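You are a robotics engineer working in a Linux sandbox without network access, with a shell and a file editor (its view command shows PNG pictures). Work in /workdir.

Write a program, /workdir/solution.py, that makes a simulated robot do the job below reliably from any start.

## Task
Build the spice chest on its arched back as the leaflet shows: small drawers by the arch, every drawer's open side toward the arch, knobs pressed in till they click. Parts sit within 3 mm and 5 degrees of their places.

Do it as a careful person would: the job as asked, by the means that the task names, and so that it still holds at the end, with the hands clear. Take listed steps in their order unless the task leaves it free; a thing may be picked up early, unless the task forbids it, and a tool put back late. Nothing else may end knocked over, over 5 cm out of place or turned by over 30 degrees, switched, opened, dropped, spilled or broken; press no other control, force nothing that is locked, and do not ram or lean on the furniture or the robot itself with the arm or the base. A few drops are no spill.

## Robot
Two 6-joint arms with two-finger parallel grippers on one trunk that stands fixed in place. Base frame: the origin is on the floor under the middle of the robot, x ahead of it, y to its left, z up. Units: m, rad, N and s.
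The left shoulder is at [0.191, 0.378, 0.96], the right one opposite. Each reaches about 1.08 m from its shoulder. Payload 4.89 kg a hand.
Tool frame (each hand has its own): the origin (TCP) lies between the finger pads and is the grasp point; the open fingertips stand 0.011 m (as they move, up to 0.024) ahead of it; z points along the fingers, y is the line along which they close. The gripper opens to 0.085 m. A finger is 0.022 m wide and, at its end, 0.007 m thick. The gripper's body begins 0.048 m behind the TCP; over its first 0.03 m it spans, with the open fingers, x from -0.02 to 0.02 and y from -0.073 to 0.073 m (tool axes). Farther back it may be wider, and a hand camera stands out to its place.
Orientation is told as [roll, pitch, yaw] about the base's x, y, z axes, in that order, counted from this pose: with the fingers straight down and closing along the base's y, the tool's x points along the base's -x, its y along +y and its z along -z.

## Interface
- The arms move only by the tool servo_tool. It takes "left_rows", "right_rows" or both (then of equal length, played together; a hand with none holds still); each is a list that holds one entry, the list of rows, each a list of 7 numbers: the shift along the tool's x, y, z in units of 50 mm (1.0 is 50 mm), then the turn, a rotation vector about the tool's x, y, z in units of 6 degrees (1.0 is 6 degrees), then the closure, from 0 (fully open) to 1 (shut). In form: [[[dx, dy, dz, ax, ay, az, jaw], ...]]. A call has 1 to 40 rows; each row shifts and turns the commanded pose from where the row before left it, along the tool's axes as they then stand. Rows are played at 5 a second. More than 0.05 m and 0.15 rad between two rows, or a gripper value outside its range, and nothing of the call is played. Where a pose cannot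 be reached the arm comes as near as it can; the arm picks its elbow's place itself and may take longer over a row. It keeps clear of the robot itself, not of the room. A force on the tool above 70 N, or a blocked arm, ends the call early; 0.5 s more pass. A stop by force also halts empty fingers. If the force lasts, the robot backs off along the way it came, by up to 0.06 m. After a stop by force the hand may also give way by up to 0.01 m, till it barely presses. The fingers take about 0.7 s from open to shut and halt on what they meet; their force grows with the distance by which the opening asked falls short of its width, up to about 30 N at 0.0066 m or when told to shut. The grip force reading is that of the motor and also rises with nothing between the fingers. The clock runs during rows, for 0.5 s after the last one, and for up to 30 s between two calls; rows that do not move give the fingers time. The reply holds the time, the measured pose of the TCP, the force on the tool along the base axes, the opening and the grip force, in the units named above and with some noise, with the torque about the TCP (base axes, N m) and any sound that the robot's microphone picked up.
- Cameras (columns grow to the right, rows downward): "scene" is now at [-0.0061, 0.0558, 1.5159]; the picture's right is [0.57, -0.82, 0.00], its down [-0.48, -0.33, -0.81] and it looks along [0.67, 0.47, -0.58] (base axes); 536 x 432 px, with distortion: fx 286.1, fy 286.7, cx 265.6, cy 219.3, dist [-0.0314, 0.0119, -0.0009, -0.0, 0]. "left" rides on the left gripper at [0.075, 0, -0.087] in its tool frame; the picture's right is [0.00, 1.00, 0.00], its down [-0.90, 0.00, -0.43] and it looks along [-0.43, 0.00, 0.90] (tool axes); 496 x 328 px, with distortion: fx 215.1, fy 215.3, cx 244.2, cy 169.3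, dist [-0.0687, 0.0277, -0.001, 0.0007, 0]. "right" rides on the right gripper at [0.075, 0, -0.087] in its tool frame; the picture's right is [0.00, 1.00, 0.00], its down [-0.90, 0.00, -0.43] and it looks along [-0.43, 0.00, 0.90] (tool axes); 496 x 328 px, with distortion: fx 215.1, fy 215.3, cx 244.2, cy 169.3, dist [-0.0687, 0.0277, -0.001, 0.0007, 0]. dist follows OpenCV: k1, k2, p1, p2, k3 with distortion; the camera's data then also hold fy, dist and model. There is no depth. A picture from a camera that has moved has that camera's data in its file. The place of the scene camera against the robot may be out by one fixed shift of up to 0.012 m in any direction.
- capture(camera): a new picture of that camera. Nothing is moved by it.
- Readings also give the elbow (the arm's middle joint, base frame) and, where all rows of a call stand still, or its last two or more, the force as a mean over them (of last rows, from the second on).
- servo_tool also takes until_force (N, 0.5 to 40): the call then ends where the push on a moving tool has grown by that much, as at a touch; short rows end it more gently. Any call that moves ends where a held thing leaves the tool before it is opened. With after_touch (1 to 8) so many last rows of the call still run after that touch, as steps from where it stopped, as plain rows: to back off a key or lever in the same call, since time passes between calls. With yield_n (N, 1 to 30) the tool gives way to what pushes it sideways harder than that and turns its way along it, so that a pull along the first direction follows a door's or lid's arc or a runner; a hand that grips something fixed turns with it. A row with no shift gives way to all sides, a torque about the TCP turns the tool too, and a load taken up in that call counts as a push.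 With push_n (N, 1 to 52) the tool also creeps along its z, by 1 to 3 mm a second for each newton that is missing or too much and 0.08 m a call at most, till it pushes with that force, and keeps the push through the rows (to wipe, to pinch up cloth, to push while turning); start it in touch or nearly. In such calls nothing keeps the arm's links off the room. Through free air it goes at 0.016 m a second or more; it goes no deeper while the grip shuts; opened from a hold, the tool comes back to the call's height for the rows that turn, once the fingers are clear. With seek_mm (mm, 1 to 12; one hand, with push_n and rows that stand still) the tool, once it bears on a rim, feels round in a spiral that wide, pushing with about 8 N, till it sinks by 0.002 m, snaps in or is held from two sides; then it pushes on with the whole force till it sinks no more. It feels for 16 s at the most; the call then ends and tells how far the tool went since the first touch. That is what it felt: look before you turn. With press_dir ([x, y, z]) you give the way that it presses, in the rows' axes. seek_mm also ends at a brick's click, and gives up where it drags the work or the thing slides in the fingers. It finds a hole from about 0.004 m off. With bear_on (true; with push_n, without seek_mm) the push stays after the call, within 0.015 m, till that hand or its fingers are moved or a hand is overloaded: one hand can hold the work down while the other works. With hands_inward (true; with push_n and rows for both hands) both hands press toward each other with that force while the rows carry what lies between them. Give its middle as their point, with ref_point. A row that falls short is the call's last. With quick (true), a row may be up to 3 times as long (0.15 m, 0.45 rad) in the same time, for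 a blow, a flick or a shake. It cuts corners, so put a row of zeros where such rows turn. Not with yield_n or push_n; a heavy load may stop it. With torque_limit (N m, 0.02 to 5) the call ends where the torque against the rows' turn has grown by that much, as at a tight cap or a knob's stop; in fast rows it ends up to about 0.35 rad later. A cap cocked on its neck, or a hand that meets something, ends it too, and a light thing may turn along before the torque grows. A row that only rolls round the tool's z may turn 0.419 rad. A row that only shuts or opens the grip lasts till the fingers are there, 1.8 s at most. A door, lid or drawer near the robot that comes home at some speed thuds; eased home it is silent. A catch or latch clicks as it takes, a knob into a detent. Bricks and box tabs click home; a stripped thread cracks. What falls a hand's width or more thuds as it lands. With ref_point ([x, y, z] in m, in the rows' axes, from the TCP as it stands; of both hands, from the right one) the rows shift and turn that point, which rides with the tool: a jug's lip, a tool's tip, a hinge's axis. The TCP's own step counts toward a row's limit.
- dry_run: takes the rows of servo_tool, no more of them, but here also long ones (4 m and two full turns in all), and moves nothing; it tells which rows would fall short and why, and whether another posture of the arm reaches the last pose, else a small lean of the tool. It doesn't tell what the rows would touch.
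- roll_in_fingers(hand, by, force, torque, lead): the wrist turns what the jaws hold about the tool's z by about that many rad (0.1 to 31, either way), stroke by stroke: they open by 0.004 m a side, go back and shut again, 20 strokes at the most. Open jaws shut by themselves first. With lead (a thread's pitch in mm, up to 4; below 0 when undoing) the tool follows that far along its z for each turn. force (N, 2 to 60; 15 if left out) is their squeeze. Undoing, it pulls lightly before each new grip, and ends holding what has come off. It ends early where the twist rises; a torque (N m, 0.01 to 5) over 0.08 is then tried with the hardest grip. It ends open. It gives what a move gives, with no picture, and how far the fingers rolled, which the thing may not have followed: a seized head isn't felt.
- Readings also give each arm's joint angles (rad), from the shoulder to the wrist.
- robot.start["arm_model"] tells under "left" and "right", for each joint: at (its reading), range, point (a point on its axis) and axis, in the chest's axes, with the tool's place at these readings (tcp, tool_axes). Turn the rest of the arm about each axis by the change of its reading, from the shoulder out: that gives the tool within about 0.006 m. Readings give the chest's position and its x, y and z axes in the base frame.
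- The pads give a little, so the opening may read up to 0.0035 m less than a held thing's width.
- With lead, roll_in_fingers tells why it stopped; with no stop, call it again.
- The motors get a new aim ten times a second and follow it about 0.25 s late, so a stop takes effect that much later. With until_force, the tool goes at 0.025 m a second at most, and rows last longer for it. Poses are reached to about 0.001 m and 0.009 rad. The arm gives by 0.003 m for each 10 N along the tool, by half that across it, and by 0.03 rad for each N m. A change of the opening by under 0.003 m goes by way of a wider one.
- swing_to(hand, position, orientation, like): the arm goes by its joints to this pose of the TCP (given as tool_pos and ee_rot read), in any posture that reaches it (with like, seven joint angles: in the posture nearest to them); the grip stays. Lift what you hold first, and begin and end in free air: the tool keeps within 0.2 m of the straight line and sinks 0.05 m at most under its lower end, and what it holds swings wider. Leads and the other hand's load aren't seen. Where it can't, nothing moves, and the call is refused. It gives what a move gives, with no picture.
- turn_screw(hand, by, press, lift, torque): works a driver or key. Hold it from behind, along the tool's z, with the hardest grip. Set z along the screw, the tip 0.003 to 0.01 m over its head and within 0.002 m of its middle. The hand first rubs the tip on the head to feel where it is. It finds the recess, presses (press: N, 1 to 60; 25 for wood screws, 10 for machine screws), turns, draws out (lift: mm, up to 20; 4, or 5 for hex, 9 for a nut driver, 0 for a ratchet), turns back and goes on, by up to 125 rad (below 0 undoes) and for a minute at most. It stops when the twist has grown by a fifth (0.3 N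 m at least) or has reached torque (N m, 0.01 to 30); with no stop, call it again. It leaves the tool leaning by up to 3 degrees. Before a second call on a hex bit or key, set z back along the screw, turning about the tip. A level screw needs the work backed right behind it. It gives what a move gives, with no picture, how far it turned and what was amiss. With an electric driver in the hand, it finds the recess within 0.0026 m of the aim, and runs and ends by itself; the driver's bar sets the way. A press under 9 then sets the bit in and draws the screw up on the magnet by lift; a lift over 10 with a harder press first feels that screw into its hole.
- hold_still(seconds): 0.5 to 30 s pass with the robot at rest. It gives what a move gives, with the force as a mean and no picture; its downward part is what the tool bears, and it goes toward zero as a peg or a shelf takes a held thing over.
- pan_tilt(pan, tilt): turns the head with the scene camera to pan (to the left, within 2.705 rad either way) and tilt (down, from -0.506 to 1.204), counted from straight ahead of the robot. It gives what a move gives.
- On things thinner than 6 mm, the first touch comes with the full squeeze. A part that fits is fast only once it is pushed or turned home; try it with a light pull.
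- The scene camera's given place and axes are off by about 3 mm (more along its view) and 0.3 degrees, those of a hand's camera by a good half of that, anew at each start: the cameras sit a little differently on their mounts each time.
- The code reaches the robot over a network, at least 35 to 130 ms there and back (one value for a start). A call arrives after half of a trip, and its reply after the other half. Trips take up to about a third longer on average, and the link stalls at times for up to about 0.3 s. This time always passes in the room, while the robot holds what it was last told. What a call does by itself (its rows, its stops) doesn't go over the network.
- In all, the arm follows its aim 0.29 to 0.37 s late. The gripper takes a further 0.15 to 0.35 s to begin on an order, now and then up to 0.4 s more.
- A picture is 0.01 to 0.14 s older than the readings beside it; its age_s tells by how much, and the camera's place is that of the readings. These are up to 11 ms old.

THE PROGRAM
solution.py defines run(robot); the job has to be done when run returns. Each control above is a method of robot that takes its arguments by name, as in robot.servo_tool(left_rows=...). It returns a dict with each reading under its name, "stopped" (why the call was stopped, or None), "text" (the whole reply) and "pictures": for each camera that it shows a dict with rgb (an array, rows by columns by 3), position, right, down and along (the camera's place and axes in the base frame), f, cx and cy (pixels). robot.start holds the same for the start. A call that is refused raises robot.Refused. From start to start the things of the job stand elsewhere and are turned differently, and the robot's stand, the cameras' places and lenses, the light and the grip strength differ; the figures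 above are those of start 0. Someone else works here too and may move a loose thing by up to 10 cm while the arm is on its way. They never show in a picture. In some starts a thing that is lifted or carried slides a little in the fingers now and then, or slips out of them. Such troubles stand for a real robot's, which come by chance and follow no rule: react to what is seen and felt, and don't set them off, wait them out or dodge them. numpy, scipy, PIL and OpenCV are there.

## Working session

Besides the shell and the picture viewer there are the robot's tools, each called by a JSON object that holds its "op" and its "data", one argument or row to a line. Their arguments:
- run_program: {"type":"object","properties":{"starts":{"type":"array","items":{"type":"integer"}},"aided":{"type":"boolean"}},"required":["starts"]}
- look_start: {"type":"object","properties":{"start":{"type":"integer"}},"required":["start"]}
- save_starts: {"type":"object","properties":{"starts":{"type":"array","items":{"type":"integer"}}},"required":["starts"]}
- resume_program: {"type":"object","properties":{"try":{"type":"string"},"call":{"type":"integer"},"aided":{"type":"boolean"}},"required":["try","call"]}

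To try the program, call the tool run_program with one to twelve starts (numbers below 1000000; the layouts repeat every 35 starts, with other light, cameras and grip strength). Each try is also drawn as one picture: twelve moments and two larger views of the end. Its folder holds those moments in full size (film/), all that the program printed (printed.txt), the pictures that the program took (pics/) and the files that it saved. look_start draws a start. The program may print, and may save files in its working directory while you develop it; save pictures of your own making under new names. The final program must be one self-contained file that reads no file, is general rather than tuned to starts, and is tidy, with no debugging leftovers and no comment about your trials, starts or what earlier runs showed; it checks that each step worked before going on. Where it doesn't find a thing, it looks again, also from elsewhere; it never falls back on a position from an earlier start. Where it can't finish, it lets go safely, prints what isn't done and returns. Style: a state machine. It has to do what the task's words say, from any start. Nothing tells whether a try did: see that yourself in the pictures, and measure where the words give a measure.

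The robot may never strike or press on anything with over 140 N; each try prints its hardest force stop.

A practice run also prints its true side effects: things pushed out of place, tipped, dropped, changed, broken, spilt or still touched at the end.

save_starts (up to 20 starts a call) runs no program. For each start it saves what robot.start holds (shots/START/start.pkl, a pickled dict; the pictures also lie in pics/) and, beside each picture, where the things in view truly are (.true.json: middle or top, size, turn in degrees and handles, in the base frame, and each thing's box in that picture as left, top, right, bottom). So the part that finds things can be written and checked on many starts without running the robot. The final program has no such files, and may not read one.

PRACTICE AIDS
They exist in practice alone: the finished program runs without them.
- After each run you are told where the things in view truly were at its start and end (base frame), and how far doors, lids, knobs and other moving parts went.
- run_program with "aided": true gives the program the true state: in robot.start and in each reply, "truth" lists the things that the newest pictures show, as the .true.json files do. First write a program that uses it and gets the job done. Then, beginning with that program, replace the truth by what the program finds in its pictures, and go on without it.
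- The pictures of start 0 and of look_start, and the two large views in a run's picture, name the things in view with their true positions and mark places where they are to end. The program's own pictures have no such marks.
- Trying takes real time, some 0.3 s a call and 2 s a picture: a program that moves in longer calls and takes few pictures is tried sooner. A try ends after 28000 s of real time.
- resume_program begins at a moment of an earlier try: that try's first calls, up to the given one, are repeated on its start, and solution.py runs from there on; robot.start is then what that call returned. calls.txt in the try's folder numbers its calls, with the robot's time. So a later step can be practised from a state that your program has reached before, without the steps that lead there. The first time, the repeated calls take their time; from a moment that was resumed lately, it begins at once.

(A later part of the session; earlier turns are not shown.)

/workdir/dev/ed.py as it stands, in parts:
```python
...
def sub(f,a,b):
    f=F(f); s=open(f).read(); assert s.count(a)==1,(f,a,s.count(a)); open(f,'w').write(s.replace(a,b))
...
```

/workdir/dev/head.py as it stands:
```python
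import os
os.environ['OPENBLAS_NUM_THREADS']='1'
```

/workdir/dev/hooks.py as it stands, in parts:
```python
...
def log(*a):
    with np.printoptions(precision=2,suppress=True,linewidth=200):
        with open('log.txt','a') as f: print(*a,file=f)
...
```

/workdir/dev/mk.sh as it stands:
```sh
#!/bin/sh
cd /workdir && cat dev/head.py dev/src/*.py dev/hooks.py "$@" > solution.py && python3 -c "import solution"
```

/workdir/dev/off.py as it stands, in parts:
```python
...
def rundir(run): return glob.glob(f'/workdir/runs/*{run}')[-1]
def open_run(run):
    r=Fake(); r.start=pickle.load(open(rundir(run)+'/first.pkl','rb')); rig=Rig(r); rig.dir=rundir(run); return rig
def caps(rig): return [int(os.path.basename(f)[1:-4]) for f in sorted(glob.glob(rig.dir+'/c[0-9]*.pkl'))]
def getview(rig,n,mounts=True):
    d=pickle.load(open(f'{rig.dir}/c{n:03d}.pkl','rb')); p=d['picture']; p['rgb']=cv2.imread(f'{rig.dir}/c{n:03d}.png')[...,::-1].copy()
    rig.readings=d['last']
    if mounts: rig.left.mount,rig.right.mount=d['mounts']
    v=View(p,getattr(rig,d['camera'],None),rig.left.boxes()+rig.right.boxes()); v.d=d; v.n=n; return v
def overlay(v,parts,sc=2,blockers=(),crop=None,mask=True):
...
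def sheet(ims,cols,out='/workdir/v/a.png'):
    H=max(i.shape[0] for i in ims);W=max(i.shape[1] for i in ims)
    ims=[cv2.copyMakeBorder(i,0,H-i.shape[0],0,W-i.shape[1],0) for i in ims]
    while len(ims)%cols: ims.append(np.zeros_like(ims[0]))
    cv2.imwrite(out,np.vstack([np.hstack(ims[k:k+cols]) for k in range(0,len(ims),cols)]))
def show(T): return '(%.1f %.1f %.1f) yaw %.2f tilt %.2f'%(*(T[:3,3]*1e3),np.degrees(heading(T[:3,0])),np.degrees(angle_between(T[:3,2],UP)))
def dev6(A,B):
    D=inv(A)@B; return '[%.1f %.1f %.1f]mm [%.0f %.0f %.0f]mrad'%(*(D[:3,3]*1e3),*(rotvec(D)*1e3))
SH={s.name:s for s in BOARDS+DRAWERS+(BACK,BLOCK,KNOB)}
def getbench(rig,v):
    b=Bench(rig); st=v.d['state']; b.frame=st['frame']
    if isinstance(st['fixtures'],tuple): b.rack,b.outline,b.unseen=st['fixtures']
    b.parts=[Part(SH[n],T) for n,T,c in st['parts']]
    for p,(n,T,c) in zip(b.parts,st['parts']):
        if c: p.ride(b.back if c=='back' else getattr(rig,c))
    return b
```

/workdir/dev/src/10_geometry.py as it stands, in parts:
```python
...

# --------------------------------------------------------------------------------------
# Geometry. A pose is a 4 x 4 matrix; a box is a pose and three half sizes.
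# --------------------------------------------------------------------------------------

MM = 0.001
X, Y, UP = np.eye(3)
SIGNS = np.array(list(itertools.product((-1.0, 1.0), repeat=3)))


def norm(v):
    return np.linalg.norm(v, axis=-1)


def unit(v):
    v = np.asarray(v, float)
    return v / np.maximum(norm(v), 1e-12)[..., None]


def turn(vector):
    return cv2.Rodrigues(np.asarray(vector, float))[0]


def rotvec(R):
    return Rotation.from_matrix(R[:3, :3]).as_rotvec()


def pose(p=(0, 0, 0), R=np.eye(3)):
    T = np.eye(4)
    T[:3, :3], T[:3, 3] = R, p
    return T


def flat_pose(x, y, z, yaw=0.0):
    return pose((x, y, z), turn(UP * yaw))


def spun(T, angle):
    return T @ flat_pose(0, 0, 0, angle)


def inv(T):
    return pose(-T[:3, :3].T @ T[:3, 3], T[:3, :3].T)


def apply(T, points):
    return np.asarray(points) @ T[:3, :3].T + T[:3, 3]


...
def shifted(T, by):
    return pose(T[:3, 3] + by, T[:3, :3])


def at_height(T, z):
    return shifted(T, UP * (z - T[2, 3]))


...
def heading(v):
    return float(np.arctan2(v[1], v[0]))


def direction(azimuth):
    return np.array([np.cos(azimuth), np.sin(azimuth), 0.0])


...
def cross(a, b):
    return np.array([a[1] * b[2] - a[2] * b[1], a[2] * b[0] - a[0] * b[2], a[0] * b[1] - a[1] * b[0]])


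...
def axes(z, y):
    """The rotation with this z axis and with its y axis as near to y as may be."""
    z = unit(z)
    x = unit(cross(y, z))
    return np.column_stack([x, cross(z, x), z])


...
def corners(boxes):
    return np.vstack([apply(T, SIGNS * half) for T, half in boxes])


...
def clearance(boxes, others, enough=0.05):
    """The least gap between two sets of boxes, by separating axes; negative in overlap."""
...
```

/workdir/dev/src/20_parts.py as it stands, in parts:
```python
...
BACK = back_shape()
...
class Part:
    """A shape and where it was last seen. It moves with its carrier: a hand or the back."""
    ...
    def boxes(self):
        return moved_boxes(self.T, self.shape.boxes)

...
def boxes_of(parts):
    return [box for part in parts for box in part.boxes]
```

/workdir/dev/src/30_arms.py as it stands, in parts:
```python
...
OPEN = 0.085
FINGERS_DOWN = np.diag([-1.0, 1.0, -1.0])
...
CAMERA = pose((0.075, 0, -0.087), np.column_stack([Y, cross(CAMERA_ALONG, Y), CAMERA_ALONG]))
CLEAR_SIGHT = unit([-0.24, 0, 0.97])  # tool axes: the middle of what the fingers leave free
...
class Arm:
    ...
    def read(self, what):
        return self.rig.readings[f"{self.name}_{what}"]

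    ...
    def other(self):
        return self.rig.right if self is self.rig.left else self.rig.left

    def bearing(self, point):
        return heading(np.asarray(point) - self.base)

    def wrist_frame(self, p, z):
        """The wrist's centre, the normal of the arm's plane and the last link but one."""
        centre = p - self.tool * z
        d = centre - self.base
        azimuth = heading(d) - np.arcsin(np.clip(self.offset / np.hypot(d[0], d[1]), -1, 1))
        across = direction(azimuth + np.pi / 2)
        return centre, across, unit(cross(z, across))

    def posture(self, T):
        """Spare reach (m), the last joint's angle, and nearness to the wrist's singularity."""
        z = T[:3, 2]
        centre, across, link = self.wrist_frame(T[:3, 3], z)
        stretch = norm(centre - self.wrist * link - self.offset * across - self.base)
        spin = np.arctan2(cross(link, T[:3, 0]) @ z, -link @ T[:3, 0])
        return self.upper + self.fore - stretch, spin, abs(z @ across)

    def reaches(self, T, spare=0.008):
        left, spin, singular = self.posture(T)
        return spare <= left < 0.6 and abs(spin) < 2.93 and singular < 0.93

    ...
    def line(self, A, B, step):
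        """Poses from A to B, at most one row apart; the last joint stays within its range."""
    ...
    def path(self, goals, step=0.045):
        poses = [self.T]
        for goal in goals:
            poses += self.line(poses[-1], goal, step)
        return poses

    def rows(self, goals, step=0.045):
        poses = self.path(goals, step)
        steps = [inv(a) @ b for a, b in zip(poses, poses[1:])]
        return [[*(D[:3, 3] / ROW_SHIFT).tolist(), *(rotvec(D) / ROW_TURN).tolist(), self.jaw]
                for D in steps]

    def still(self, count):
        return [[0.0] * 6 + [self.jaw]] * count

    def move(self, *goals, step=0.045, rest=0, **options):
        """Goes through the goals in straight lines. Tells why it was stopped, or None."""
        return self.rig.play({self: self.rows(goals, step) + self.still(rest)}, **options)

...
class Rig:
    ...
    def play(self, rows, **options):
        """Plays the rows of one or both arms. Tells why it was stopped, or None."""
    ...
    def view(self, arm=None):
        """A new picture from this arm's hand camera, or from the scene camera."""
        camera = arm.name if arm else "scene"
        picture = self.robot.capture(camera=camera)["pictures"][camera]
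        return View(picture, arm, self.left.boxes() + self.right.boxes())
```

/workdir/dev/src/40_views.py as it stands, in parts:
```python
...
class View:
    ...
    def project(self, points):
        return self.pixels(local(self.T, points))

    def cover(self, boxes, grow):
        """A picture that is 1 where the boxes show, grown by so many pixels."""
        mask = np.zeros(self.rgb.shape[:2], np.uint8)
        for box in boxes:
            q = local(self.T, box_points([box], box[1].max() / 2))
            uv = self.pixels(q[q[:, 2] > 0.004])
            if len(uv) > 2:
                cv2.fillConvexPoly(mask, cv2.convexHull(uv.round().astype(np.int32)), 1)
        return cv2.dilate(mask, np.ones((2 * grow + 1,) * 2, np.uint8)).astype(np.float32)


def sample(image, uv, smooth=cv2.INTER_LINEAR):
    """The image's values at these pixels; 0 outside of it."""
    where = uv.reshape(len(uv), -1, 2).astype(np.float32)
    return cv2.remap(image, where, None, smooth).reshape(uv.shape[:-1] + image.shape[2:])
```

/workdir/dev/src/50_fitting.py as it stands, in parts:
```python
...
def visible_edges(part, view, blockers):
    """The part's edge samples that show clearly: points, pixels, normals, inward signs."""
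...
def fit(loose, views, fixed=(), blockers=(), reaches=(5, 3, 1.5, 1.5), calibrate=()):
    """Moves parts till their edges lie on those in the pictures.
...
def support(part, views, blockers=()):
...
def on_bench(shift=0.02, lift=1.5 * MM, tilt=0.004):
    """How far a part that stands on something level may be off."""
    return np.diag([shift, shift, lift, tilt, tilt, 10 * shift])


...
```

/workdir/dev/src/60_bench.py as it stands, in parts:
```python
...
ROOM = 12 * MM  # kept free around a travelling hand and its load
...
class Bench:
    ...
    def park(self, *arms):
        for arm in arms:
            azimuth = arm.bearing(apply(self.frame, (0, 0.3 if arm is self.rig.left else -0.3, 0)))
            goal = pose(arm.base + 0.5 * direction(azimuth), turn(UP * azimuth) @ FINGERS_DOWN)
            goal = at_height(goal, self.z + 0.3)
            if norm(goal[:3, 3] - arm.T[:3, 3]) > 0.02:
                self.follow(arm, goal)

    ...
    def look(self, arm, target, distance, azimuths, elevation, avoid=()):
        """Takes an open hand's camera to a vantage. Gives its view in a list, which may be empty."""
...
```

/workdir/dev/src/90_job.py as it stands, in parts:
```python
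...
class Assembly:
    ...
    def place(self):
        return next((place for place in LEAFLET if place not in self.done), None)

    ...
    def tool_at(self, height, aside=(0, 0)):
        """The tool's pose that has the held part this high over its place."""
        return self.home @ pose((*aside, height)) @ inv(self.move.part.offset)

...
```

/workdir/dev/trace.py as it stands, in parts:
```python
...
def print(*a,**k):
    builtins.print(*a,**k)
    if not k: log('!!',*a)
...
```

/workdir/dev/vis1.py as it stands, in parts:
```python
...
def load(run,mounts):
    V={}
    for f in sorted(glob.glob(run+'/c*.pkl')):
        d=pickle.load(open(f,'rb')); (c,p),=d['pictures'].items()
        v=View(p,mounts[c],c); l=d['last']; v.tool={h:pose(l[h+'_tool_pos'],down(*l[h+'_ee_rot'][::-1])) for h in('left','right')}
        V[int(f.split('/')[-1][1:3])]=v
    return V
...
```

```bash
cd /workdir && ls runs/018_start4/*.job | tail -8; cat > dev/exp_knob.py <<'E'
RESUME=sorted(__import__('glob').glob('/workdir/runs/018_start4/s*_carry.job'))[-1]
ASIDE=(0,0)
def enter(self):
    (part, arm, _, _), entry = self.move, self.place.entry
    arm.move(self.tool_at(entry + 3 * MM, np.array(ASIDE)*MM), step=0.006)
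    arm.move(shifted(arm.T, UP * (entry - 8 * MM - self.height)), step=MM, until_force=3)
    log('RES touch',dev6(self.home,part.T))
    self.rig.play({arm:arm.still(3)},push_n=10,seek_mm=4,press_dir=(-UP@arm.T[:3,:3]).tolist())
    log('RES seek',dev6(self.home,part.T),self.rig.readings['text'][:900])
    return self.slide_home
Assembly.enter=enter
def choose(self):
    b=self.bench; b.park(*self.rig.arms); rng=np.random.default_rng(0); out=[]
    while len(out)<DRY:
        arm=self.rig.arms[len(out)%2]
        z=unit(rng.normal(size=3)); 
        if z[2]>.3: continue
        T=pose((rng.uniform(.45,.8),rng.uniform(-.3,.3),rng.uniform(.85,1.15)),axes(z,rng.normal(size=3)))
        P=arm.path([T])
        if len(P)>40 or not all(arm.reaches(t) for t in P) or min(clearance(arm.boxes(t),arm.other.boxes()) for t in P)<ROOM: continue
        r=self.rig.robot._r.dry_run(**{arm.name+'_rows':[arm.rows([T])]})
        out.append((arm.name,P,r.get('text')))
    pickle.dump(out,open('dry.pkl','wb'))
DRY=400
Assembly.choose=choose
STOP_AT='x'
E
sh dev/mk.sh dev/trace.py dev/exp_knob.py
```

```text
runs/018_start4/s295_check.job
runs/018_start4/s297_choose.job
runs/018_start4/s299_recover.job
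runs/018_start4/s301_choose.job
runs/018_start4/s301_survey.job
runs/018_start4/s307_choose.job
runs/018_start4/s313_carry.job
runs/018_start4/s370_recover.job
```

{"op": "resume_program", "data": {
  "try": "018_start4",
  "call": 313,
  "aided": true
}}

```text
start 4: the program ran to its end; ended at 715 s after 421 calls; force stops 0; side effects: none; picture: runs/019_start4/film.png
truly, at the start (base frame, m): arched chest back middle [0.891, -0.047, 0.75], turned -90.0 degrees; chest side middle [0.705, 0.212, 0.781], turned -180.0 degrees; chest side middle [0.75, 0.212, 0.781], turned -180.0 degrees; plain dovetailed board middle [0.795, 0.212, 0.781], turned -90.0 degrees; grooved dovetailed board middle [0.84, 0.212, 0.781], turned -90.0 degrees; chest shelf board middle [0.885, 0.212, 0.781], turned -90.0 degrees; chest divider middle [0.93, 0.257, 0.781], turned 0.0 degrees; chest divider middle [0.93, 0.167, 0.781], turned 0.0 degrees; wide spice drawer middle [0.711, -0.362, 0.775], turned -69.0 degrees; small spice drawer middle [0.732, -0.154, 0.775], turned -66.0 degrees; small spice drawer middle [0.839, -0.262, 0.775], turned 80.0 degrees; small spice drawer middle [0.822, -0.435, 0.775], turned 107.0 degrees; walnut drawer knob middle [0.973, -0.192, 0.755], turned -170.0 degrees; walnut drawer knob middle [0.926, -0.31, 0.767], turned -97.0 degrees; walnut drawer knob middle [0.96, -0.337, 0.755], turned -121.0 degrees; walnut drawer knob middle [0.988, -0.416, 0.755], turned 93.0 degrees
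truly, at the end (base frame, m): arched chest back middle [0.755, -0.047, 0.75], turned -90.0 degrees; chest side middle [0.738, -0.147, 0.784], turned 90.0 degrees; chest side middle [0.739, 0.053, 0.784], turned -90.0 degrees; plain dovetailed board middle [0.676, -0.046, 0.784], turned -90.0 degrees; grooved dovetailed board middle [0.801, -0.047, 0.784], turned -90.0 degrees; chest shelf board middle [0.738, -0.046, 0.784], turned -90.0 degrees; chest divider middle [0.769, -0.014, 0.784], turned -90.0 degrees; chest divider middle [0.768, -0.079, 0.784], turned 90.0 degrees; wide spice drawer middle [0.708, -0.046, 0.784], turned -90.0 degrees; small spice drawer middle [0.77, 0.019, 0.784], turned -90.0 degrees; small spice drawer middle [0.769, -0.047, 0.784], turned -90.0 degrees; small spice drawer middle [0.768, -0.112, 0.784], turned -90.0 degrees; walnut drawer knob middle [0.973, -0.192, 0.755], turned -170.0 degrees; walnut drawer knob middle [0.77, 0.019, 0.824], turned -88.0 degrees; walnut drawer knob middle [0.96, -0.337, 0.755], turned -121.0 degrees; walnut drawer knob middle [0.988, -0.416, 0.755], turned 93.0 degrees
align: the knob is not to be seen in the fingers
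replan: there is no room to put the knob down
Not done: 3 x knob
```

```bash
cd /workdir && head -50 runs/019_start4/log.txt | cut -c1-700; python3 - <<'E'
import pickle,re,collections
o=pickle.load(open('/workdir/runs/019_start4/dry.pkl','rb'))
print(collections.Counter(re.sub(r'[\d.]+','#',t)[:200] for _,_,t in o).most_common(12))
E
```

```text
>> carry knob cpu1
  #314 t604.5 r790 Rx15 [0.7703,0.017,0.8756] [0.0,0.0,-0.007] F[-0.4,-0.4,0.3] w0.0212   
   h [0.3 -0.0 25.3]mm [-2 5 0]mrad
  #315 t607.2 r794 Lx9 [0.6686,-0.0337,0.9153] [-0.005,-1.127,0.462] F[-0.3,-0.3,0.0] w0.0851   
>> align knob cpu1
   h [0.2 0.2 25.5]mm [-2 5 0]mrad
  #316 capture left
  #317 capture right
!! align: the knob is not to be seen in the fingers
>> recover knob cpu1
  #318 t609.6 r799 Rx6 [0.77,0.017,0.8909] [0.0,0.0,-0.007] F[-0.1,0.9,0.5] w0.0212   
>> replan knob cpu1
!! replan: there is no room to put the knob down
>> recover knob cpu1
  #319 t611.9 r803 Rx6 [0.7698,0.0171,0.9051] [0.0,0.0,-0.007] F[0.3,-0.4,0.8] w0.0212   
>> replan knob cpu1
>> carry knob cpu1
  #320 t613.0 r804 Rx1 [0.7713,0.0163,0.877] [0.0,0.011,-0.007] F[0.1,0.6,0.5] w0.0212   
   h [-0.7 0.3 26.7]mm [2 -5 0]mrad
  #321 t617.3 r810 Lx16 [0.7133,0.1125,0.917] [0.0,-1.124,-1.028] F[-0.3,0.4,-0.3] w0.0851   
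>> align knob cpu2
   h [-0.7 0.2 26.8]mm [2 -3 0]mrad
  #322 capture left
  #323 capture right
   chest sup 0.63 1960
   at [-0.1 0.9 28.9]mm [7 -14 2]mrad slid [0.8 0.4 1.4]mm [3 -6 0]mrad chest (739.2 -48.1 748.6) yaw -90.52 til sup 0.62 30
  #324 t619.4 r815 Rx3 [0.771,0.0178,0.8616] [0.0,-0.003,-0.007] F[0.4,0.3,0.8] w0.0212   
  #325 t622.7 r823 Rx12 [0.7713,0.0179,0.8502] [0.004,-0.004,-0.007] F[0.2,0.4,1.9] w0.0212 {'until_force': 3}  {'heard': 'snap'}
RES touch [0.3 -0.6 2.0]mm [-2 -3 2]mrad
  #326 t640.1 r878 Rx3 [0.7714,0.0191,0.8491] [0.005,-0.009,-0.03] F[-0.48,-0.29,7.91] w0.021 {'push_n': 10, 'seek_mm': 4, 'press_dir': [0.003999989333341866, -0.003999957333469866, 0.9999840000853331]}  {'the right tool went since the first touch': [0.0, 0.001, -0.0007]}
RES seek [0.5 -1.9 0.9]mm [-5 1 -21]mrad t: 640.1
left_tool_pos: [0.7129, 0.1123, 0.9173]
left_ee_rot: [0.0, -1.124, -1.028]
left_force: [0.5, 0.0, 0.8]
left_mean force: [-0.01, -0.02, 0.04]
left_moment: [0.0, -0.02, 0.02]
left_gripper_width: 0.0851
left_finger_force: 0.0
left_joint angles: [-0.024, 0.689, 0.0, 1.925, 3.417, 0.672, -0.648]
left_elbow: [0.3307, 0.419, 1.2889]
right_tool_pos: [0.7714, 0.0191, 0.8491]
right_ee_rot: [0.005, -0.009, -0.03]
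right_force: [-1.0, 1.7, 7.1]
right_mean force: [-0.48, -0.29, 7.91]
right_moment: [0.09, -0.04, 0.02]
right_gripper_width: 0.021
right_finger_force: 30.5
right_joint angles: [0.391, 0.958, 0.0, 0.908, 1.876, 1.569, 0.422]
right_elbow: [0.3808, -0.2817, 1.2049]
right joints allow a turn about the tool's z of: [2.618, -3.316]
[('every row is in reach', 385), ("left hand would fall short: row #, #, # (row #: the arm would meet the robot's body; short by # m and # rad; no clear posture reaches the last pose from here; it does with the tool turned by [-#, #, #", 2), ('right hand would fall short: row #, # (row #: joint # at its end (# is at the shoulder); short by # m and # rad; another posture of the arm reaches the last pose)', 2), ("left hand would fall short: row # (row #: the arm would meet the robot's body; short by # m and # rad; no clear posture reaches the last pose from here; it does with the tool turned by [-#, #, #] rad ", 2), ('left hand would fall short: row # (row #: joint # at its end (# is at the shoulder); short by # m and # rad; another posture of the arm reaches the last pose)', 2), ("left hand would fall short: row #, # (row #: the arm would meet the robot's body; short by # m and # rad; no clear posture reaches the last pose from here; it does with the tool turned by [#, -#, -#] ", 1), ("left hand would fall short: row #, # (row #: the arm would meet the robot's body; short by # m and # rad; no clear posture reaches the last pose from here; it does with the tool turned by [-#, #, #] r", 1), ("right hand would fall short: row #, # (row #: the arm would meet the robot's body; short by # m and # rad; no clear posture reaches the last pose from here; it does with the tool turned by [#, -#, -#]", 1), ("left hand would fall short: row # (row #: the arm would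 meet the robot's body; short by # m and # rad; no clear posture reaches the last pose from here; it does with the tool turned by [#, -#, -#] rad", 1), ("left hand would fall short: row #, # (row #: the arm would meet the robot's body; short by # m and # rad; no clear posture reaches the last pose from here; it does with the tool turned by [#, #, #] ra", 1), ('right hand would fall short: row # (row #: joint # at its end (# is at the shoulder); short by # m and # rad; another posture of the arm reaches the last pose)', 1), ("left hand would fall short: row #, #, #, #, # (row #: the arm would meet the robot's body; short by # m and # rad; no clear posture reaches the last pose from here; it does with the tool turned by [-#", 1)]
```

```bash
cd /workdir && python3 - <<'E'
exec(open('/workdir/dev/off.py').read())
import re
rig=open_run('018_start4')
o=pickle.load(open('/workdir/runs/019_start4/dry.pkl','rb'))
def feat(arm,T):
    c,ac,l=arm.wrist_frame(T[:3,3],T[:3,2]); k=c-arm.wrist*l
    B=arm.boxes(T,OPEN); P=corners(B[-6:-3])
    return 'az %.2f centre %s knuckle %s spare %.2f minx %.3f link %s'%(heading(ac)-np.pi/2,c,k,arm.posture(T)[0],P[:,0].min(),l),P[:,0].min(),heading(ac)-np.pi/2
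good=[]
for n,P,t in o:
    arm=getattr(rig,n)
    if 'every' in t: good.append((feat(arm,P[-1]),n))
    else:
        r=int(re.search(r'row (\d+)',t)[1]); print(n,r,len(P)-1,t.split('(')[1][7:32],feat(arm,P[r])[0])
for g in sorted(good,key=lambda g:g[0][1])[:8]: print(g[1],g[0][0])
print()
for g in sorted(good,key=lambda g:-abs(g[0][2]))[:8]: print(g[1],g[0][0])
for n,p,r in (('right',[0.6469,0.0042,0.9248],[-0.161,-1.049,-0.377]),('left',[0.6655,-0.0633,0.9202],[0.12,-1.079,0.33])):
    print(n,feat(getattr(rig,n),pose(p,Rotation.from_euler('xyz',r).as_matrix()@FINGERS_DOWN))[0])
E
sed -i 's/^DRY=400/DRY=0/; s/^ASIDE=.*/ASIDE=(2.5,1.5)/' dev/exp_knob.py; sh dev/mk.sh dev/trace.py dev/exp_knob.py
```

```text
left 19 21  the arm would meet the r az -0.64 centre [ 0.52 -0.09  1.06] knuckle [ 0.48 -0.06  0.98] spare 0.20 minx 0.397 link [ 0.46 -0.34  0.82]
right 15 16  joint 4 at its end  az 0.31 centre [ 0.34 -0.19  0.93] knuckle [ 0.35 -0.18  0.83] spare 0.45 minx 0.259 link [-0.14 -0.04  0.99]
left 12 12  the arm would meet the r az -0.66 centre [ 0.51 -0.1   1.1 ] knuckle [ 0.5  -0.09  1.19] spare 0.12 minx 0.434 link [ 0.12 -0.09 -0.99]
left 10 12  the arm would meet the r az -0.94 centre [ 0.34 -0.19  1.02] knuckle [ 0.29 -0.12  1.05] spare 0.24 minx 0.212 link [ 0.55 -0.75 -0.37]
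left 20 20  joint 4 at its end  az -0.45 centre [0.33 0.14 0.93] knuckle [0.37 0.12 0.84] spare 0.39 minx 0.255 link [-0.34  0.16  0.92]
left 28 29  the arm would meet the r az -0.39 centre [0.72 0.   1.22] knuckle [0.67 0.02 1.3 ] spare 0.02 minx 0.591 link [ 0.51 -0.21 -0.83]
left 18 19  the arm would meet the r az -0.59 centre [0.41 0.03 1.04] knuckle [0.34 0.07 0.98] spare 0.39 minx 0.258 link [ 0.66 -0.44  0.61]
left 18 18  the arm would meet the r az -0.76 centre [ 0.39 -0.08  1.06] knuckle [ 0.34 -0.03  1.  ] spare 0.31 minx 0.254 link [ 0.58 -0.56  0.59]
left 16 16  joint 4 at its end  az -0.37 centre [0.29 0.19 0.89] knuckle [0.29 0.19 0.79] spare 0.47 minx 0.230 link [ 0.03 -0.01  1.  ]
right 13 14  the arm would meet the r az 0.65 centre [0.54 0.12 1.08] knuckle [0.55 0.12 1.18] spare 0.07 minx 0.484 link [-0.05 -0.04 -1.  ]
left 25 25  the arm would meet the r az -0.63 centre [0.3  0.08 0.99] knuckle [0.25 0.11 0.9 ] spare 0.47 minx 0.176 link [ 0.41 -0.3   0.86]
left 22 23  the arm would meet the r az -0.78 centre [ 0.37 -0.08  1.19] knuckle [ 0.3  -0.01  1.19] spare 0.29 minx 0.227 link [ 0.71 -0.7  -0.02]
right 20 20  joint 4 at its end  az 0.64 centre [ 0.36 -0.03  0.78] knuckle [ 0.38 -0.02  0.68] spare 0.25 minx 0.276 link [-0.24 -0.18  0.96]
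right 26 27  joint 4 at its end  az -0.18 centre [ 0.43 -0.35  0.87] knuckle [ 0.43 -0.35  0.77] spare 0.42 minx 0.350 link [-0.07  0.01  1.  ]
left 15 21  the arm would meet the r az -0.39 centre [0.6  0.06 1.04] knuckle [0.54 0.08 1.12] spare 0.22 minx 0.460 link [ 0.55 -0.22 -0.81]
right az 0.67 centre [ 0.23 -0.12  1.22] knuckle [ 0.19 -0.15  1.13] spare 0.49 minx 0.113 link [0.38 0.3  0.87]
left az -0.84 centre [ 0.26 -0.    1.12] knuckle [0.22 0.04 1.04] spare 0.42 minx 0.143 link [ 0.37 -0.41  0.83]
right az 0.31 centre [ 0.32 -0.2   1.19] knuckle [ 0.25 -0.22  1.12] spare 0.52 minx 0.170 link [0.68 0.22 0.7 ]
right az 0.98 centre [0.26 0.13 1.11] knuckle [0.24 0.1  1.02] spare 0.28 minx 0.173 link [0.21 0.32 0.92]
left az -0.61 centre [0.28 0.1  1.16] knuckle [0.25 0.12 1.06] spare 0.47 minx 0.177 link [ 0.31 -0.22  0.92]
right az 0.11 centre [ 0.34 -0.25  1.21] knuckle [ 0.26 -0.26  1.16] spare 0.53 minx 0.179 link [0.81 0.09 0.57]
left az -0.71 centre [0.29 0.05 0.98] knuckle [0.26 0.08 0.89] spare 0.44 minx 0.180 link [ 0.36 -0.3   0.88]
right az 0.53 centre [ 0.32 -0.11  0.99] knuckle [ 0.26 -0.14  0.92] spare 0.50 minx 0.181 link [0.55 0.33 0.77]

left az -1.00 centre [ 0.38 -0.32  1.1 ] knuckle [ 0.32 -0.24  1.13] spare 0.10 minx 0.252 link [ 0.52 -0.8  -0.29]
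right az 0.98 centre [0.26 0.13 1.11] knuckle [0.24 0.1  1.02] spare 0.28 minx 0.173 link [0.21 0.32 0.92]
right az 0.98 centre [0.26 0.12 0.97] knuckle [0.27 0.13 0.87] spare 0.24 minx 0.188 link [-0.06 -0.09  0.99]
right az 0.98 centre [0.32 0.2  1.08] knuckle [0.34 0.23 0.98] spare 0.12 minx 0.245 link [-0.22 -0.32  0.92]
left az -0.97 centre [ 0.4  -0.32  1.06] knuckle [ 0.35 -0.24  1.05] spare 0.11 minx 0.277 link [ 0.56 -0.82  0.11]
left az -0.97 centre [ 0.29 -0.15  1.21] knuckle [ 0.26 -0.11  1.12] spare 0.25 minx 0.188 link [ 0.27 -0.4   0.88]
right az 0.96 centre [0.37 0.26 1.13] knuckle [0.31 0.18 1.16] spare 0.15 minx 0.240 link [ 0.55  0.79 -0.27]
right az 0.96 centre [0.33 0.2  1.21] knuckle [0.28 0.12 1.18] spare 0.21 minx 0.204 link [0.56 0.79 0.24]
right az 0.72 centre [0.47 0.12 1.04] knuckle [0.4  0.06 1.  ] spare 0.24 minx 0.319 link [0.67 0.59 0.45]
left az -0.76 centre [ 0.47 -0.16  1.03] knuckle [ 0.41 -0.1   0.98] spare 0.20 minx 0.331 link [ 0.61 -0.58  0.54]
```

{"op": "resume_program", "data": {
  "try": "018_start4",
  "call": 313,
  "aided": true
}}

```text
start 4: the program ran to its end; ended at 646 s after 17 calls; force stops 0; side effects: none; picture: runs/020_start4/film.png
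truly, at the start (base frame, m): arched chest back middle [0.891, -0.047, 0.75], turned -90.0 degrees; chest side middle [0.705, 0.212, 0.781], turned -180.0 degrees; chest side middle [0.75, 0.212, 0.781], turned -180.0 degrees; plain dovetailed board middle [0.795, 0.212, 0.781], turned -90.0 degrees; grooved dovetailed board middle [0.84, 0.212, 0.781], turned -90.0 degrees; chest shelf board middle [0.885, 0.212, 0.781], turned -90.0 degrees; chest divider middle [0.93, 0.257, 0.781], turned 0.0 degrees; chest divider middle [0.93, 0.167, 0.781], turned 0.0 degrees; wide spice drawer middle [0.711, -0.362, 0.775], turned -69.0 degrees; small spice drawer middle [0.732, -0.154, 0.775], turned -66.0 degrees; small spice drawer middle [0.839, -0.262, 0.775], turned 80.0 degrees; small spice drawer middle [0.822, -0.435, 0.775], turned 107.0 degrees; walnut drawer knob middle [0.973, -0.192, 0.755], turned -170.0 degrees; walnut drawer knob middle [0.926, -0.31, 0.767], turned -97.0 degrees; walnut drawer knob middle [0.96, -0.337, 0.755], turned -121.0 degrees; walnut drawer knob middle [0.988, -0.416, 0.755], turned 93.0 degrees
truly, at the end (base frame, m): arched chest back middle [0.756, -0.048, 0.75], turned -90.0 degrees; chest side middle [0.738, -0.148, 0.784], turned 90.0 degrees; chest side middle [0.739, 0.052, 0.784], turned -90.0 degrees; plain dovetailed board middle [0.677, -0.048, 0.784], turned -90.0 degrees; grooved dovetailed board middle [0.801, -0.049, 0.784], turned -90.0 degrees; chest shelf board middle [0.738, -0.049, 0.784], turned -90.0 degrees; chest divider middle [0.769, -0.017, 0.784], turned -90.0 degrees; chest divider middle [0.769, -0.081, 0.784], turned 90.0 degrees; wide spice drawer middle [0.709, -0.047, 0.784], turned -90.0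 degrees; small spice drawer middle [0.769, 0.015, 0.784], turned -90.0 degrees; small spice drawer middle [0.77, -0.049, 0.784], turned -90.0 degrees; small spice drawer middle [0.768, -0.113, 0.784], turned -90.0 degrees; walnut drawer knob middle [0.763, 0.012, 0.834], turned -86.0 degrees; walnut drawer knob middle [0.96, -0.337, 0.755], turned -121.0 degrees; walnut drawer knob middle [0.988, -0.416, 0.755], turned 93.0 degrees
check: the knob is not in its place
Not done: 4 x knob
```

```bash
cd /workdir && grep -v '^left\|^right' runs/020_start4/log.txt | head -40 | cut -c1-400; python3 - <<'E'
exec(open('/workdir/dev/off.py').read())
import re
rig=open_run('018_start4'); rig.dir=rundir('019_start4'); v=getview(rig,323); b=getbench(rig,v)
def parked(arm):
    azimuth = arm.bearing(apply(b.frame, (0, 0.3 if arm is rig.left else -0.3, 0)))
    return at_height(pose(arm.base + 0.5 * direction(azimuth), turn(UP * azimuth) @ FINGERS_DOWN),b.z+.3)
o=pickle.load(open('/workdir/runs/019_start4/dry.pkl','rb')); g=[]
for n,P,t in o:
    arm=getattr(rig,n); r=-1 if 'every' in t else int(re.search(r'row (\d+)',t)[1]); B=arm.boxes(P[r],OPEN)
    c=clearance(B[2:3],B[-4:-2],.2)
    if 'every' in t: g.append(min(clearance(arm.boxes(T,OPEN)[2:3],arm.boxes(T,OPEN)[-4:-2],.2) for T in P))
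    elif 'body' in t: print(n,r,'cam-forearm %.3f'%c,'hand-forearm %.3f'%clearance(B[:2],B[-3:-2],.2),'other %.3f'%clearance(B,arm.other.boxes(parked(arm.other),OPEN),.2),np.array(arm.posture(P[r])))
print(np.sort(g)[:20])
print(parked(rig.left)[:3,3],parked(rig.right)[:3,3])
E
grep -v '^left\|^right' runs/019_start4/log.txt | tail -5 | cut -c1-200
```

```text
>> carry knob cpu0
  #314 t604.5 r5 Rx15 [0.7703,0.017,0.8756] [0.0,0.0,-0.007] F[-0.4,-0.4,0.3] w0.0212   
   h [0.3 -0.0 25.3]mm [-2 5 0]mrad
  #315 t607.2 r9 Lx9 [0.6686,-0.0337,0.9153] [-0.005,-1.127,0.462] F[-0.3,-0.3,0.0] w0.0851   
>> align knob cpu1
   h [0.2 0.2 25.5]mm [-2 5 0]mrad
  #316 capture left
  #317 capture right
   chest sup 0.66 1991
   at [-0.6 -0.0 25.9]mm [-2 4 2]mrad slid [-0.4 -0.1 -0.2]mm [-2 4 -0]mrad chest (739.0 -48.4 748.7) yaw -90.51 til sup 0.48 34
  #318 t609.1 r13 Rx3 [0.7666,0.017,0.8626] [0.0,0.011,-0.007] F[0.1,-0.5,0.5] w0.0212   
  #319 t611.1 r16 Rx11 [0.7669,0.0169,0.8601] [0.0,0.011,-0.007] F[-0.2,0.7,0.6] w0.0212 {'until_force': 3} stopped in row 7 (right hand): the force on the tool changed by as much as was asked; the commanded pose now l 
RES touch [2.8 1.3 10.2]mm [3 -6 2]mrad
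  #320 t628.8 r64 Rx3 [0.7654,0.0116,0.859] [0.002,0.007,-0.007] F[0.19,0.33,7.79] w0.021 {'push_n': 10, 'seek_mm': 4, 'press_dir': [-0.010999778168008756, 0.0, 0.9999395006100393]}  {'the right tool went since the first touch': [-0.0016, -0.0051, -0.0005]}
RES seek [2.0 6.7 9.1]mm [-1 -3 2]mrad t: 628.8
the right tool went since the first touch: [-0.0016, -0.0051, -0.0005]
chest position: [-0.0001, -0.0, 0.96]
chest axes: [[1.0, 0.0, 0.0002], [0.0, 1.0, 0.0], [-0.0
>> slide_home knob cpu1
  #321 t630.1 r68 Rx6 [0.7657,0.0119,0.8593] [0.0,0.009,-0.007] F[-0.1,0.2,2.4] w0.021 {'until_force': 5} stopped in row 4 (right hand): the force on the tool changed by as much as was asked; the commanded pose now l 
  #322 t631.6 r71 Rx6 [0.7657,0.0119,0.8593] [0.0,0.009,-0.007] F[-0.2,0.2,2.5] w0.021 {'until_force': 6.5} stopped in row 4 (right hand): the force on the tool changed by as much as was asked; the commanded pose now l 
  #323 t633.2 r75 Rx2 [0.7657,0.0119,0.8593] [0.0,0.009,-0.007] F[-0.03,0.02,0.39] w0.0332   
  #324 t635.0 r77 Rx5 [0.765,0.0115,0.9059] [0.0,0.009,-0.007] F[0.2,-0.4,0.0] w0.0332   
>> check knob cpu1
  #325 capture left
  #326 capture right
   chest sup 0.61 2326
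   sits [3.1 7.0 10.5]mm [1 -4 2]mrad sup 0.78 75
!! check: the knob is not in its place
>> recover knob cpu1
  #327 t637.1 r80 Rx2 [0.7651,0.0115,0.9059] [0.0,0.009,-0.007] F[-0.08,-0.06,0.13] w0.0431   
  #328 t639.1 r82 Rx6 [0.7657,0.0115,0.9611] [0.0,0.009,-0.007] F[1.0,0.6,-0.4] w0.0431   
  #329 t642.7 r85 Lx14 [0.549,0.3156,1.0395] [-0.003,-0.004,-0.213] F[-0.8,0.4,0.8] w0.0851   
  #330 t645.7 r88 Rx10 [0.5535,-0.3715,1.0398] [-0.002,0.0,0.091] F[0.5,-0.2,-0.1] w0.0431   
!! Not done: 4 x knob
left 19 cam-forearm 0.017 hand-forearm 0.018 other 0.132 [ 0.2  -1.66  0.88]
left 12 cam-forearm 0.054 hand-forearm 0.024 other 0.130 [0.12 1.38 0.83]
left 10 cam-forearm 0.073 hand-forearm 0.065 other 0.110 [0.24 1.11 0.85]
left 28 cam-forearm 0.040 hand-forearm 0.026 other 0.200 [ 0.02 -1.93  0.85]
left 18 cam-forearm 0.019 hand-forearm 0.017 other 0.200 [ 0.39 -1.68  0.9 ]
left 18 cam-forearm 0.012 hand-forearm 0.015 other 0.182 [ 0.31 -1.58  0.9 ]
right 13 cam-forearm 0.032 hand-forearm 0.015 other 0.060 [ 0.07 -1.54  0.74]
left 25 cam-forearm 0.060 hand-forearm -0.003 other 0.200 [ 0.47 -2.81  0.91]
left 22 cam-forearm 0.031 hand-forearm 0.053 other 0.149 [ 0.29 -1.62  0.91]
left 15 cam-forearm 0.046 hand-forearm 0.033 other 0.200 [0.22 1.03 0.88]
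[-0.04 -0.03 -0.03 -0.03 -0.02 -0.02 -0.01 -0.01 -0.01 -0.   -0.   -0.   -0.   -0.    0.    0.    0.    0.    0.01  0.01]
[0.55 0.32 1.04] [ 0.56 -0.37  1.04]
   chest sup 0.63 2064
   sits [-0.5 -0.4 1.2]mm [-1 -1 0]mrad sup 0.69 73
  #333 t651.8 r897 Lx15 [0.5499,0.3172,1.0401] [-0.007,-0.003,-0.211] F[0.7,-0.5,-0.5] w0.0851   
  #334 t654.9 r900 Rx11 [0.5611,-0.373,1.0405] [-0.004,0.002,0.105] F[-0.7,-0.4,0.7] w0.033   
!! Not done: 3 x knob
```

```bash
cd /workdir && python3 - <<'E'
exec(open('/workdir/dev/off.py').read())
rig=open_run('018_start1')
mk=lambda p,r: pose(p,Rotation.from_euler('xyz',r).as_matrix()@FINGERS_DOWN)
def table(A,B):
    M=np.array([[clearance([a],[b],.2) for b in B] for a in A]); i=np.argsort(M.ravel())[:3]
    return [(int(k//len(B)),int(k%len(B)),round(float(M.ravel()[k]),3)) for k in i]
for L,R,wl,wr in ((mk([0.741,-0.0244,0.9013],[0.0,-0.005,1.512]),mk([0.6469,0.0042,0.9248],[-0.161,-1.049,-0.377]),.01,.085),(mk([0.6655,-0.0633,0.9202],[0.12,-1.079,0.33]),mk([0.7694,-0.0313,0.8741],[0.001,0.005,-0.059]),.085,.02)):
    print(table(rig.left.boxes(L,wl),rig.right.boxes(R,wr)),np.array(rig.left.posture(L)),np.array(rig.right.posture(R)))
print(rig.left.offset,rig.right.offset)
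res=[]
for d in glob.glob('runs/018*'):
    rig=open_run(d[5:])
    for n in caps(rig):
        rig.readings=pickle.load(open(f'{d}/c{n:03d}.pkl','rb'))['last']
        A,B=rig.left.boxes(),rig.right.boxes()
        res.append((min(clearance(A[-6:],B,.2),clearance(A,B[-6:],.2)),clearance(A[:-6],B[:-6],.2),d[5:],n,max(a.posture(a.T)[2] for a in rig.arms),A,B))
for r in sorted(res,key=lambda r:r[0])[:24:2]: print('%.3f %.3f'%r[:2],r[2:4],'%.2f'%r[4],table(r[5],r[6]))
print(sorted(round(r[4],2) for r in res)[-12:], sorted(round(r[1],3) for r in res)[:6])
E
```

```text
[(14, 9, 0.041), (13, 9, 0.041), (13, 3, 0.041)] [0.09 1.93 0.  ] [ 0.24 -0.94  0.83]
[(9, 2, 0.032), (10, 2, 0.036), (0, 2, 0.037)] [0.2  0.85 0.83] [ 0.1  -0.39  0.  ]
-0.13396757 0.13404027999999996
0.013 0.012 ('018_start16', 7) 0.08 [(0, 9, 0.012), (16, 0, 0.013), (16, 1, 0.014)]
0.031 0.027 ('018_start11', 7) 0.08 [(0, 9, 0.027), (1, 9, 0.027), (0, 10, 0.028)]
0.042 0.021 ('018_start13', 206) 0.00 [(8, 13, 0.021), (0, 13, 0.022), (7, 13, 0.022)]
0.051 0.026 ('018_start16', 57) 0.59 [(0, 9, 0.026), (8, 3, 0.03), (2, 9, 0.034)]
0.052 0.009 ('018_start13', 258) 0.31 [(3, 13, 0.009), (3, 14, 0.017), (4, 14, 0.02)]
0.053 0.044 ('018_start19', 50) 0.00 [(8, 2, 0.044), (1, 2, 0.045), (7, 2, 0.046)]
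0.053 0.044 ('018_start4', 290) 0.06 [(3, 8, 0.044), (9, 2, 0.044), (3, 7, 0.047)]
0.055 0.034 ('018_start13', 141) 0.80 [(13, 3, 0.034), (14, 3, 0.04), (14, 4, 0.043)]
0.055 0.013 ('018_start13', 241) 0.24 [(3, 13, 0.013), (3, 14, 0.019), (4, 13, 0.023)]
0.055 0.014 ('018_start4', 244) 0.26 [(9, 7, 0.014), (9, 8, 0.02), (10, 8, 0.025)]
0.059 0.018 ('018_start15', 289) 0.05 [(3, 13, 0.018), (3, 11, 0.024), (4, 13, 0.028)]
0.059 0.022 ('018_start2', 231) 0.33 [(3, 13, 0.022), (3, 14, 0.027), (4, 13, 0.029)]
[np.float64(0.87), np.float64(0.87), np.float64(0.87), np.float64(0.88), np.float64(0.88), np.float64(0.88), np.float64(0.88), np.float64(0.88), np.float64(0.88), np.float64(0.88), np.float64(0.88), np.float64(0.88)] [np.float64(0.009), np.float64(0.009), np.float64(0.009), np.float64(0.009), np.float64(0.011), np.float64(0.011)]
```

```bash
cd /workdir
cp -r dev/src dev/src_018 && cat dev/ed.py && python3 - <<'E'
exec(open('dev/ed.py').read())
sub('40','''    def cover(self''','''    def rays(self, uv):
        """The directions, in the base frame, in which these pixels look."""
        flat = cv2.undistortPoints(((uv - self.centre) / self.focal).reshape(-1, 1, 2), np.eye(3), self.distortion)
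        return unit(np.insert(flat.reshape(uv.shape), 2, 1, -1)) @ self.T[:3, :3].T

    def cover(self''')
open('dev/src/65_strays.py','w').write('''# --------------------------------------------------------------------------------------
# Guessing the pose of a box-like part that lies anyhow, from its straight edges.
# --------------------------------------------------------------------------------------

BOX_EDGES = np.array([pair for pair in itertools.combinations(range(8), 2) if pair[0] ^ pair[1] in (1, 2, 4)])
SLANTS = 12


def spaced(ends, count):
    """Points spread evenly between pairs of ends."""
    t = (np.arange(count)[:, None] + 0.5) / count
    return ends[..., :1, :] * (1 - t) + ends[..., 1:, :] * t


def slant(ends):
    run = ends[..., 1, :] - ends[..., 0, :]
    return np.arctan2(run[..., 1], run[..., 0]) * SLANTS / np.pi


class Sketch:
    """The straight edges of one material in a picture that no known part accounts for."""

    def __init__(self, view, material, known):
        self.view, wood = view, view.maps[material]
        ends = [np.zeros((0, 2, 2))]
        for image in (16 * np.sqrt(view.rgb[..., 0]), 16 * np.sqrt(view.rgb[..., 2]), 120 * wood):
            large = cv2.resize(image.astype(np.uint8), None, fx=2, fy=2, interpolation=cv2.INTER_CUBIC)
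            lines = cv2.createLineSegmentDetector(cv2.LSD_REFINE_STD, 0.6, 0.6, 1.0).detect(large)[0]
            if lines is not None:
                ends.append(lines.reshape(-1, 2, 2) / 2 - 0.25)
        ends = np.vstack(ends)
        unexplained, solid = view.free * cv2.dilate(wood, np.ones((5, 5))), boxes_of(known)
        for part in known:
            for u, v in visible_edges(part, view, solid)[1]:
                cv2.circle(unexplained, (round(u), round(v)), 2, 0, -1)
        self.ends = ends[(norm(ends[:, 1] - ends[:, 0]) > 9) & (sample(unexplained, spaced(ends, 9)).mean(1) > 0.4)]
        drawn = np.ones((SLANTS,) + wood.shape, np.uint8)
        for (a, b), k in zip(self.ends.round().astype(int).tolist(), np.floor(slant(self.ends)).astype(int)):
            cv2.line(drawn[k % SLANTS], a, b, 0)
            cv2.line(drawn[(k + 1) % SLANTS], a, b, 0)
        self.distance = np.minimum([cv2.distanceTransform(layer, cv2.DIST_L2, 3) for layer in drawn], 99)

    def bears_out(self, ends, blur):
        """The share of each line, given by its ends' pixels, that runs along an edge of the sketch."""
        u, v = np.moveaxis(np.clip(spaced(ends, 5).round().astype(int), 0, self.view.size - 1), -1, 0)
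        return np.exp(-0.5 * (self.distance[slant(ends).round().astype(int)[..., None] % SLANTS, v, u] / blur) ** 2).mean(-1)


def lines_in_space(sketches, centre, radius, floor, count):
    """The ends of the straight edges on which the sketches agree best."""
    lines = [np.zeros((0, 2, 3))]
    for a, b in itertools.permutations([sketch for sketch in sketches if len(sketch.ends)], 2):
        rays, others = a.view.rays(a.ends), b.view.rays(b.ends)
        normals = np.cross(others[:, 0], others[:, 1])
        depths = normals @ (b.view.eye - a.view.eye) / (rays @ normals.T + 1e-12)
        ends = (a.view.eye + depths.transpose(2, 0, 1)[..., None] * rays).reshape(-1, 2, 3)
        within = (norm(ends[..., :2] - centre[:2]) < radius) & (np.abs(ends[..., 2] - floor - 0.095) < 0.1)
        ends = ends[within.all(1) & (np.abs(norm(ends[:, 1] - ends[:, 0]) - 0.11) < 0.095)]
        lines.append(ends[b.bears_out(b.view.project(ends), 1.2) > 0.5])
    lines = np.vstack(lines)
    agreed = sum(sketch.bears_out(sketch.view.project(lines), 1.2) ** 2 for sketch in sketches)
    lines, best = lines[np.argsort(-agreed - 8 * np.minimum(norm(lines[:, 1] - lines[:, 0]), 0.06))], []
    while len(lines) and len(best) < count:
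        a, b = lines[0]
        best.append((a, b))
        lines = lines[norm(np.cross(lines - a, unit(b - a))).max(1) > 3 * MM]
    return best


def boxes_along(a, b, half):
    """Poses of a box with these half sizes that has one of its edges along the line from a to b."""
    way, length = unit(b - a), norm(b - a)
    rolls = Rotation.from_rotvec(np.outer(np.arange(60) * np.pi / 30, way)).as_matrix() @ axes(way, UP + 1e-3)
    for k, side, end in itertools.product(range(3), (1, -1), (1, 0, -1)):
        own = np.roll(half, -k - 1)
        if own[2] > max(0.02, length / 2 - 4 * MM):
            poses = np.tile(np.eye(4), (len(rolls), 1, 1))
            poses[:, :3, :3] = np.roll(rolls, k + 1, 2)
            poses[:, :3, 3] = (a + b) / 2 + rolls @ (own[0], side * own[1], end * (own[2] - length / 2))
            yield from poses


def match_box(shape, views, centre, radius, floor, count, known):
    """The likeliest poses of a part that may lie or lean in any way."""
    sketches = [Sketch(view, shape.material, known) for view in views]
    lines = lines_in_space(sketches, centre, radius, floor, 30)
    poses = np.reshape([T for a, b in lines for T in boxes_along(a, b, shape.half)], (-1, 4, 4))
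    poses = poses[poses[:, 2, 3] - np.abs(poses[:, 2, :3]) @ shape.half > floor - 6 * MM]
    points = poses[:, None, :3, 3] + (SIGNS * shape.half) @ poses[:, :3, :3].transpose(0, 2, 1)
    faces = SIGNS[BOX_EDGES].mean(1)
    score = np.zeros(len(poses))
    for sketch in sketches:
        uv = sketch.view.project(points)
        eye = np.einsum("nk,nka->na", sketch.view.eye - poses[:, :3, 3], poses[:, :3, :3])
        weight = (faces * eye[:, None] > shape.half).any(2) * np.sqrt((faces == 0) @ shape.half)
        wood = sample(sketch.view.maps[shape.material], 0.65 * uv + 0.35 * uv.mean(1, keepdims=True)).mean(1)
        score += wood * (weight * sketch.bears_out(uv[:, BOX_EDGES], 2.5)).sum(1) / (weight.sum(1) + 1e-9)
    best = []
    for T in poses[np.argsort(-score)[:400]]:
        alike = any(norm(D[:3, 3]) < 0.012 and np.abs(D.diagonal()).min() > 0.97 for D in (inv(T) @ B for B in best))
        if len(best) < count and not alike and clearance([(T, shape.half)], boxes_of(known)) > -8 * MM:
            best.append(T)
    return best


''')
sub('40','''    where = uv.reshape(len(uv), -1, 2).astype(np.float32)
    return cv2.remap(image, where, None, smooth).reshape(uv.shape[:-1] + image.shape[2:])''','''    values = np.zeros(uv.shape[:-1] + image.shape[2:], image.dtype)
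    for first in range(0, len(uv), 30000):
        where, out = uv[first:first + 30000].astype(np.float32), values[first:first + 30000]
        out[:] = cv2.remap(image, where.reshape(len(where), -1, 2), None, smooth).reshape(out.shape)
    return values''')
E
awk '/left the tool/,0' runs/015_start10/log.txt | grep -E 'capture|>>' | head -14 | tr '\n' ' '
cat > dev/t_stray.py <<'E'
exec(open('/workdir/dev/off.py').read())
rig=open_run(sys.argv[1]); shape=[s for s in SH.values() if s.name.startswith(sys.argv[2])][0]
vs=[getview(rig,int(n)) for n in sys.argv[3:]]; b=getbench(rig,vs[-1])
tr={(t['name'],tuple(t['centre']),t['yaw'],t['tilt']) for v in vs for t in v.d['truth'] if all(norm(p.p-t['centre'])>(.02 if p.shape is BACK else .005) for p in b.parts) and 'knob' not in t['name'] and 'leaf' not in t['name']}; print(tr)
v=vs[0]; z=v.T[:3,:3]@inv(CAMERA)[:3,:3]@CLEAR_SIGHT; c=v.eye+z*(b.z+.04-v.eye[2])/z[2]
t=time.time(); P=match_box(shape,vs,c,.22,b.z,8,b.parts); print('t',time.time()-t); out=[]
for T in P:
    p=Part(shape,T); fit({p:on_bench(.02,.02,.2)},vs,blockers=b.others()+b.rack,reaches=(6,3,1.5)); s=support(p,vs,b.others()+b.rack); out.append((s.score,p)); print(show(p.T),'%.2f %d'%s,dev6(T,p.T))
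p=max(out,key=lambda o:o[0])[1]; ims=[]
for v in vs:
    k=Sketch(v,shape.material,b.parts)
    ims.append(overlay(v,[p],sc=2,blockers=b.others()+b.rack,crop=(p.p,500)))
sheet(ims,3)
E
```

```text
import glob
def F(f): return glob.glob(f'/workdir/dev/src/{f}*.py')[0] if len(f)<4 else f
def sub(f,a,b):
    f=F(f); s=open(f).read(); assert s.count(a)==1,(f,a,s.count(a)); open(f,'w').write(s.replace(a,b))
def span(f,a,b,new):
    f=F(f); s=open(f).read(); assert s.count(a)==1,(f,a,s.count(a)); i=s.index(a); j=s.index(b,i+1) if b else len(s); open(f,'w').write(s[:i]+new+s[j:])
>> recover divider cpu7 >> choose divider cpu7 >> survey divider cpu7   #202 capture left   #204 capture left   #206 capture left   #208 capture left   #210 capture left   #212 capture left   #214 capture right   #216 capture right   #218 capture right   #220 capture right   #222 capture right 
```

```bash
cd /workdir && python3 dev/t_stray.py 015_start10 divider 202 204 206
```

```text
{('chest divider', (0.96, 0.355, 0.757), 180.0, 114)}
t 0.605201244354248
(960.2 355.3 756.5) yaw -90.76 tilt 66.19 0.97 266 [0.5 0.8 0.7]mm [-0 7 10]mrad
(967.2 366.1 745.7) yaw 179.95 tilt 89.87 0.58 260 [-4.5 -3.7 9.3]mm [-36 56 -18]mrad
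(960.0 355.4 756.3) yaw 89.33 tilt 65.68 0.97 292 [0.2 2.4 -21.5]mm [-208 114 13]mrad
(959.4 352.6 762.6) yaw -179.81 tilt 89.85 0.50 289 [9.2 -3.4 0.7]mm [10 79 -10]mrad
(979.4 355.2 747.2) yaw -88.51 tilt 54.22 0.63 231 [1.4 -2.4 -22.4]mm [111 -44 -12]mrad
(945.7 353.6 769.9) yaw -176.03 tilt 85.59 0.53 294 [5.3 3.6 0.4]mm [-36 -39 -38]mrad
(927.4 355.2 793.9) yaw 90.35 tilt 40.05 0.28 249 [3.4 -0.1 15.5]mm [28 125 -34]mrad
(958.5 355.7 756.2) yaw -91.23 tilt 109.37 0.73 236 [2.9 -1.8 -5.4]mm [-120 156 -120]mrad
```

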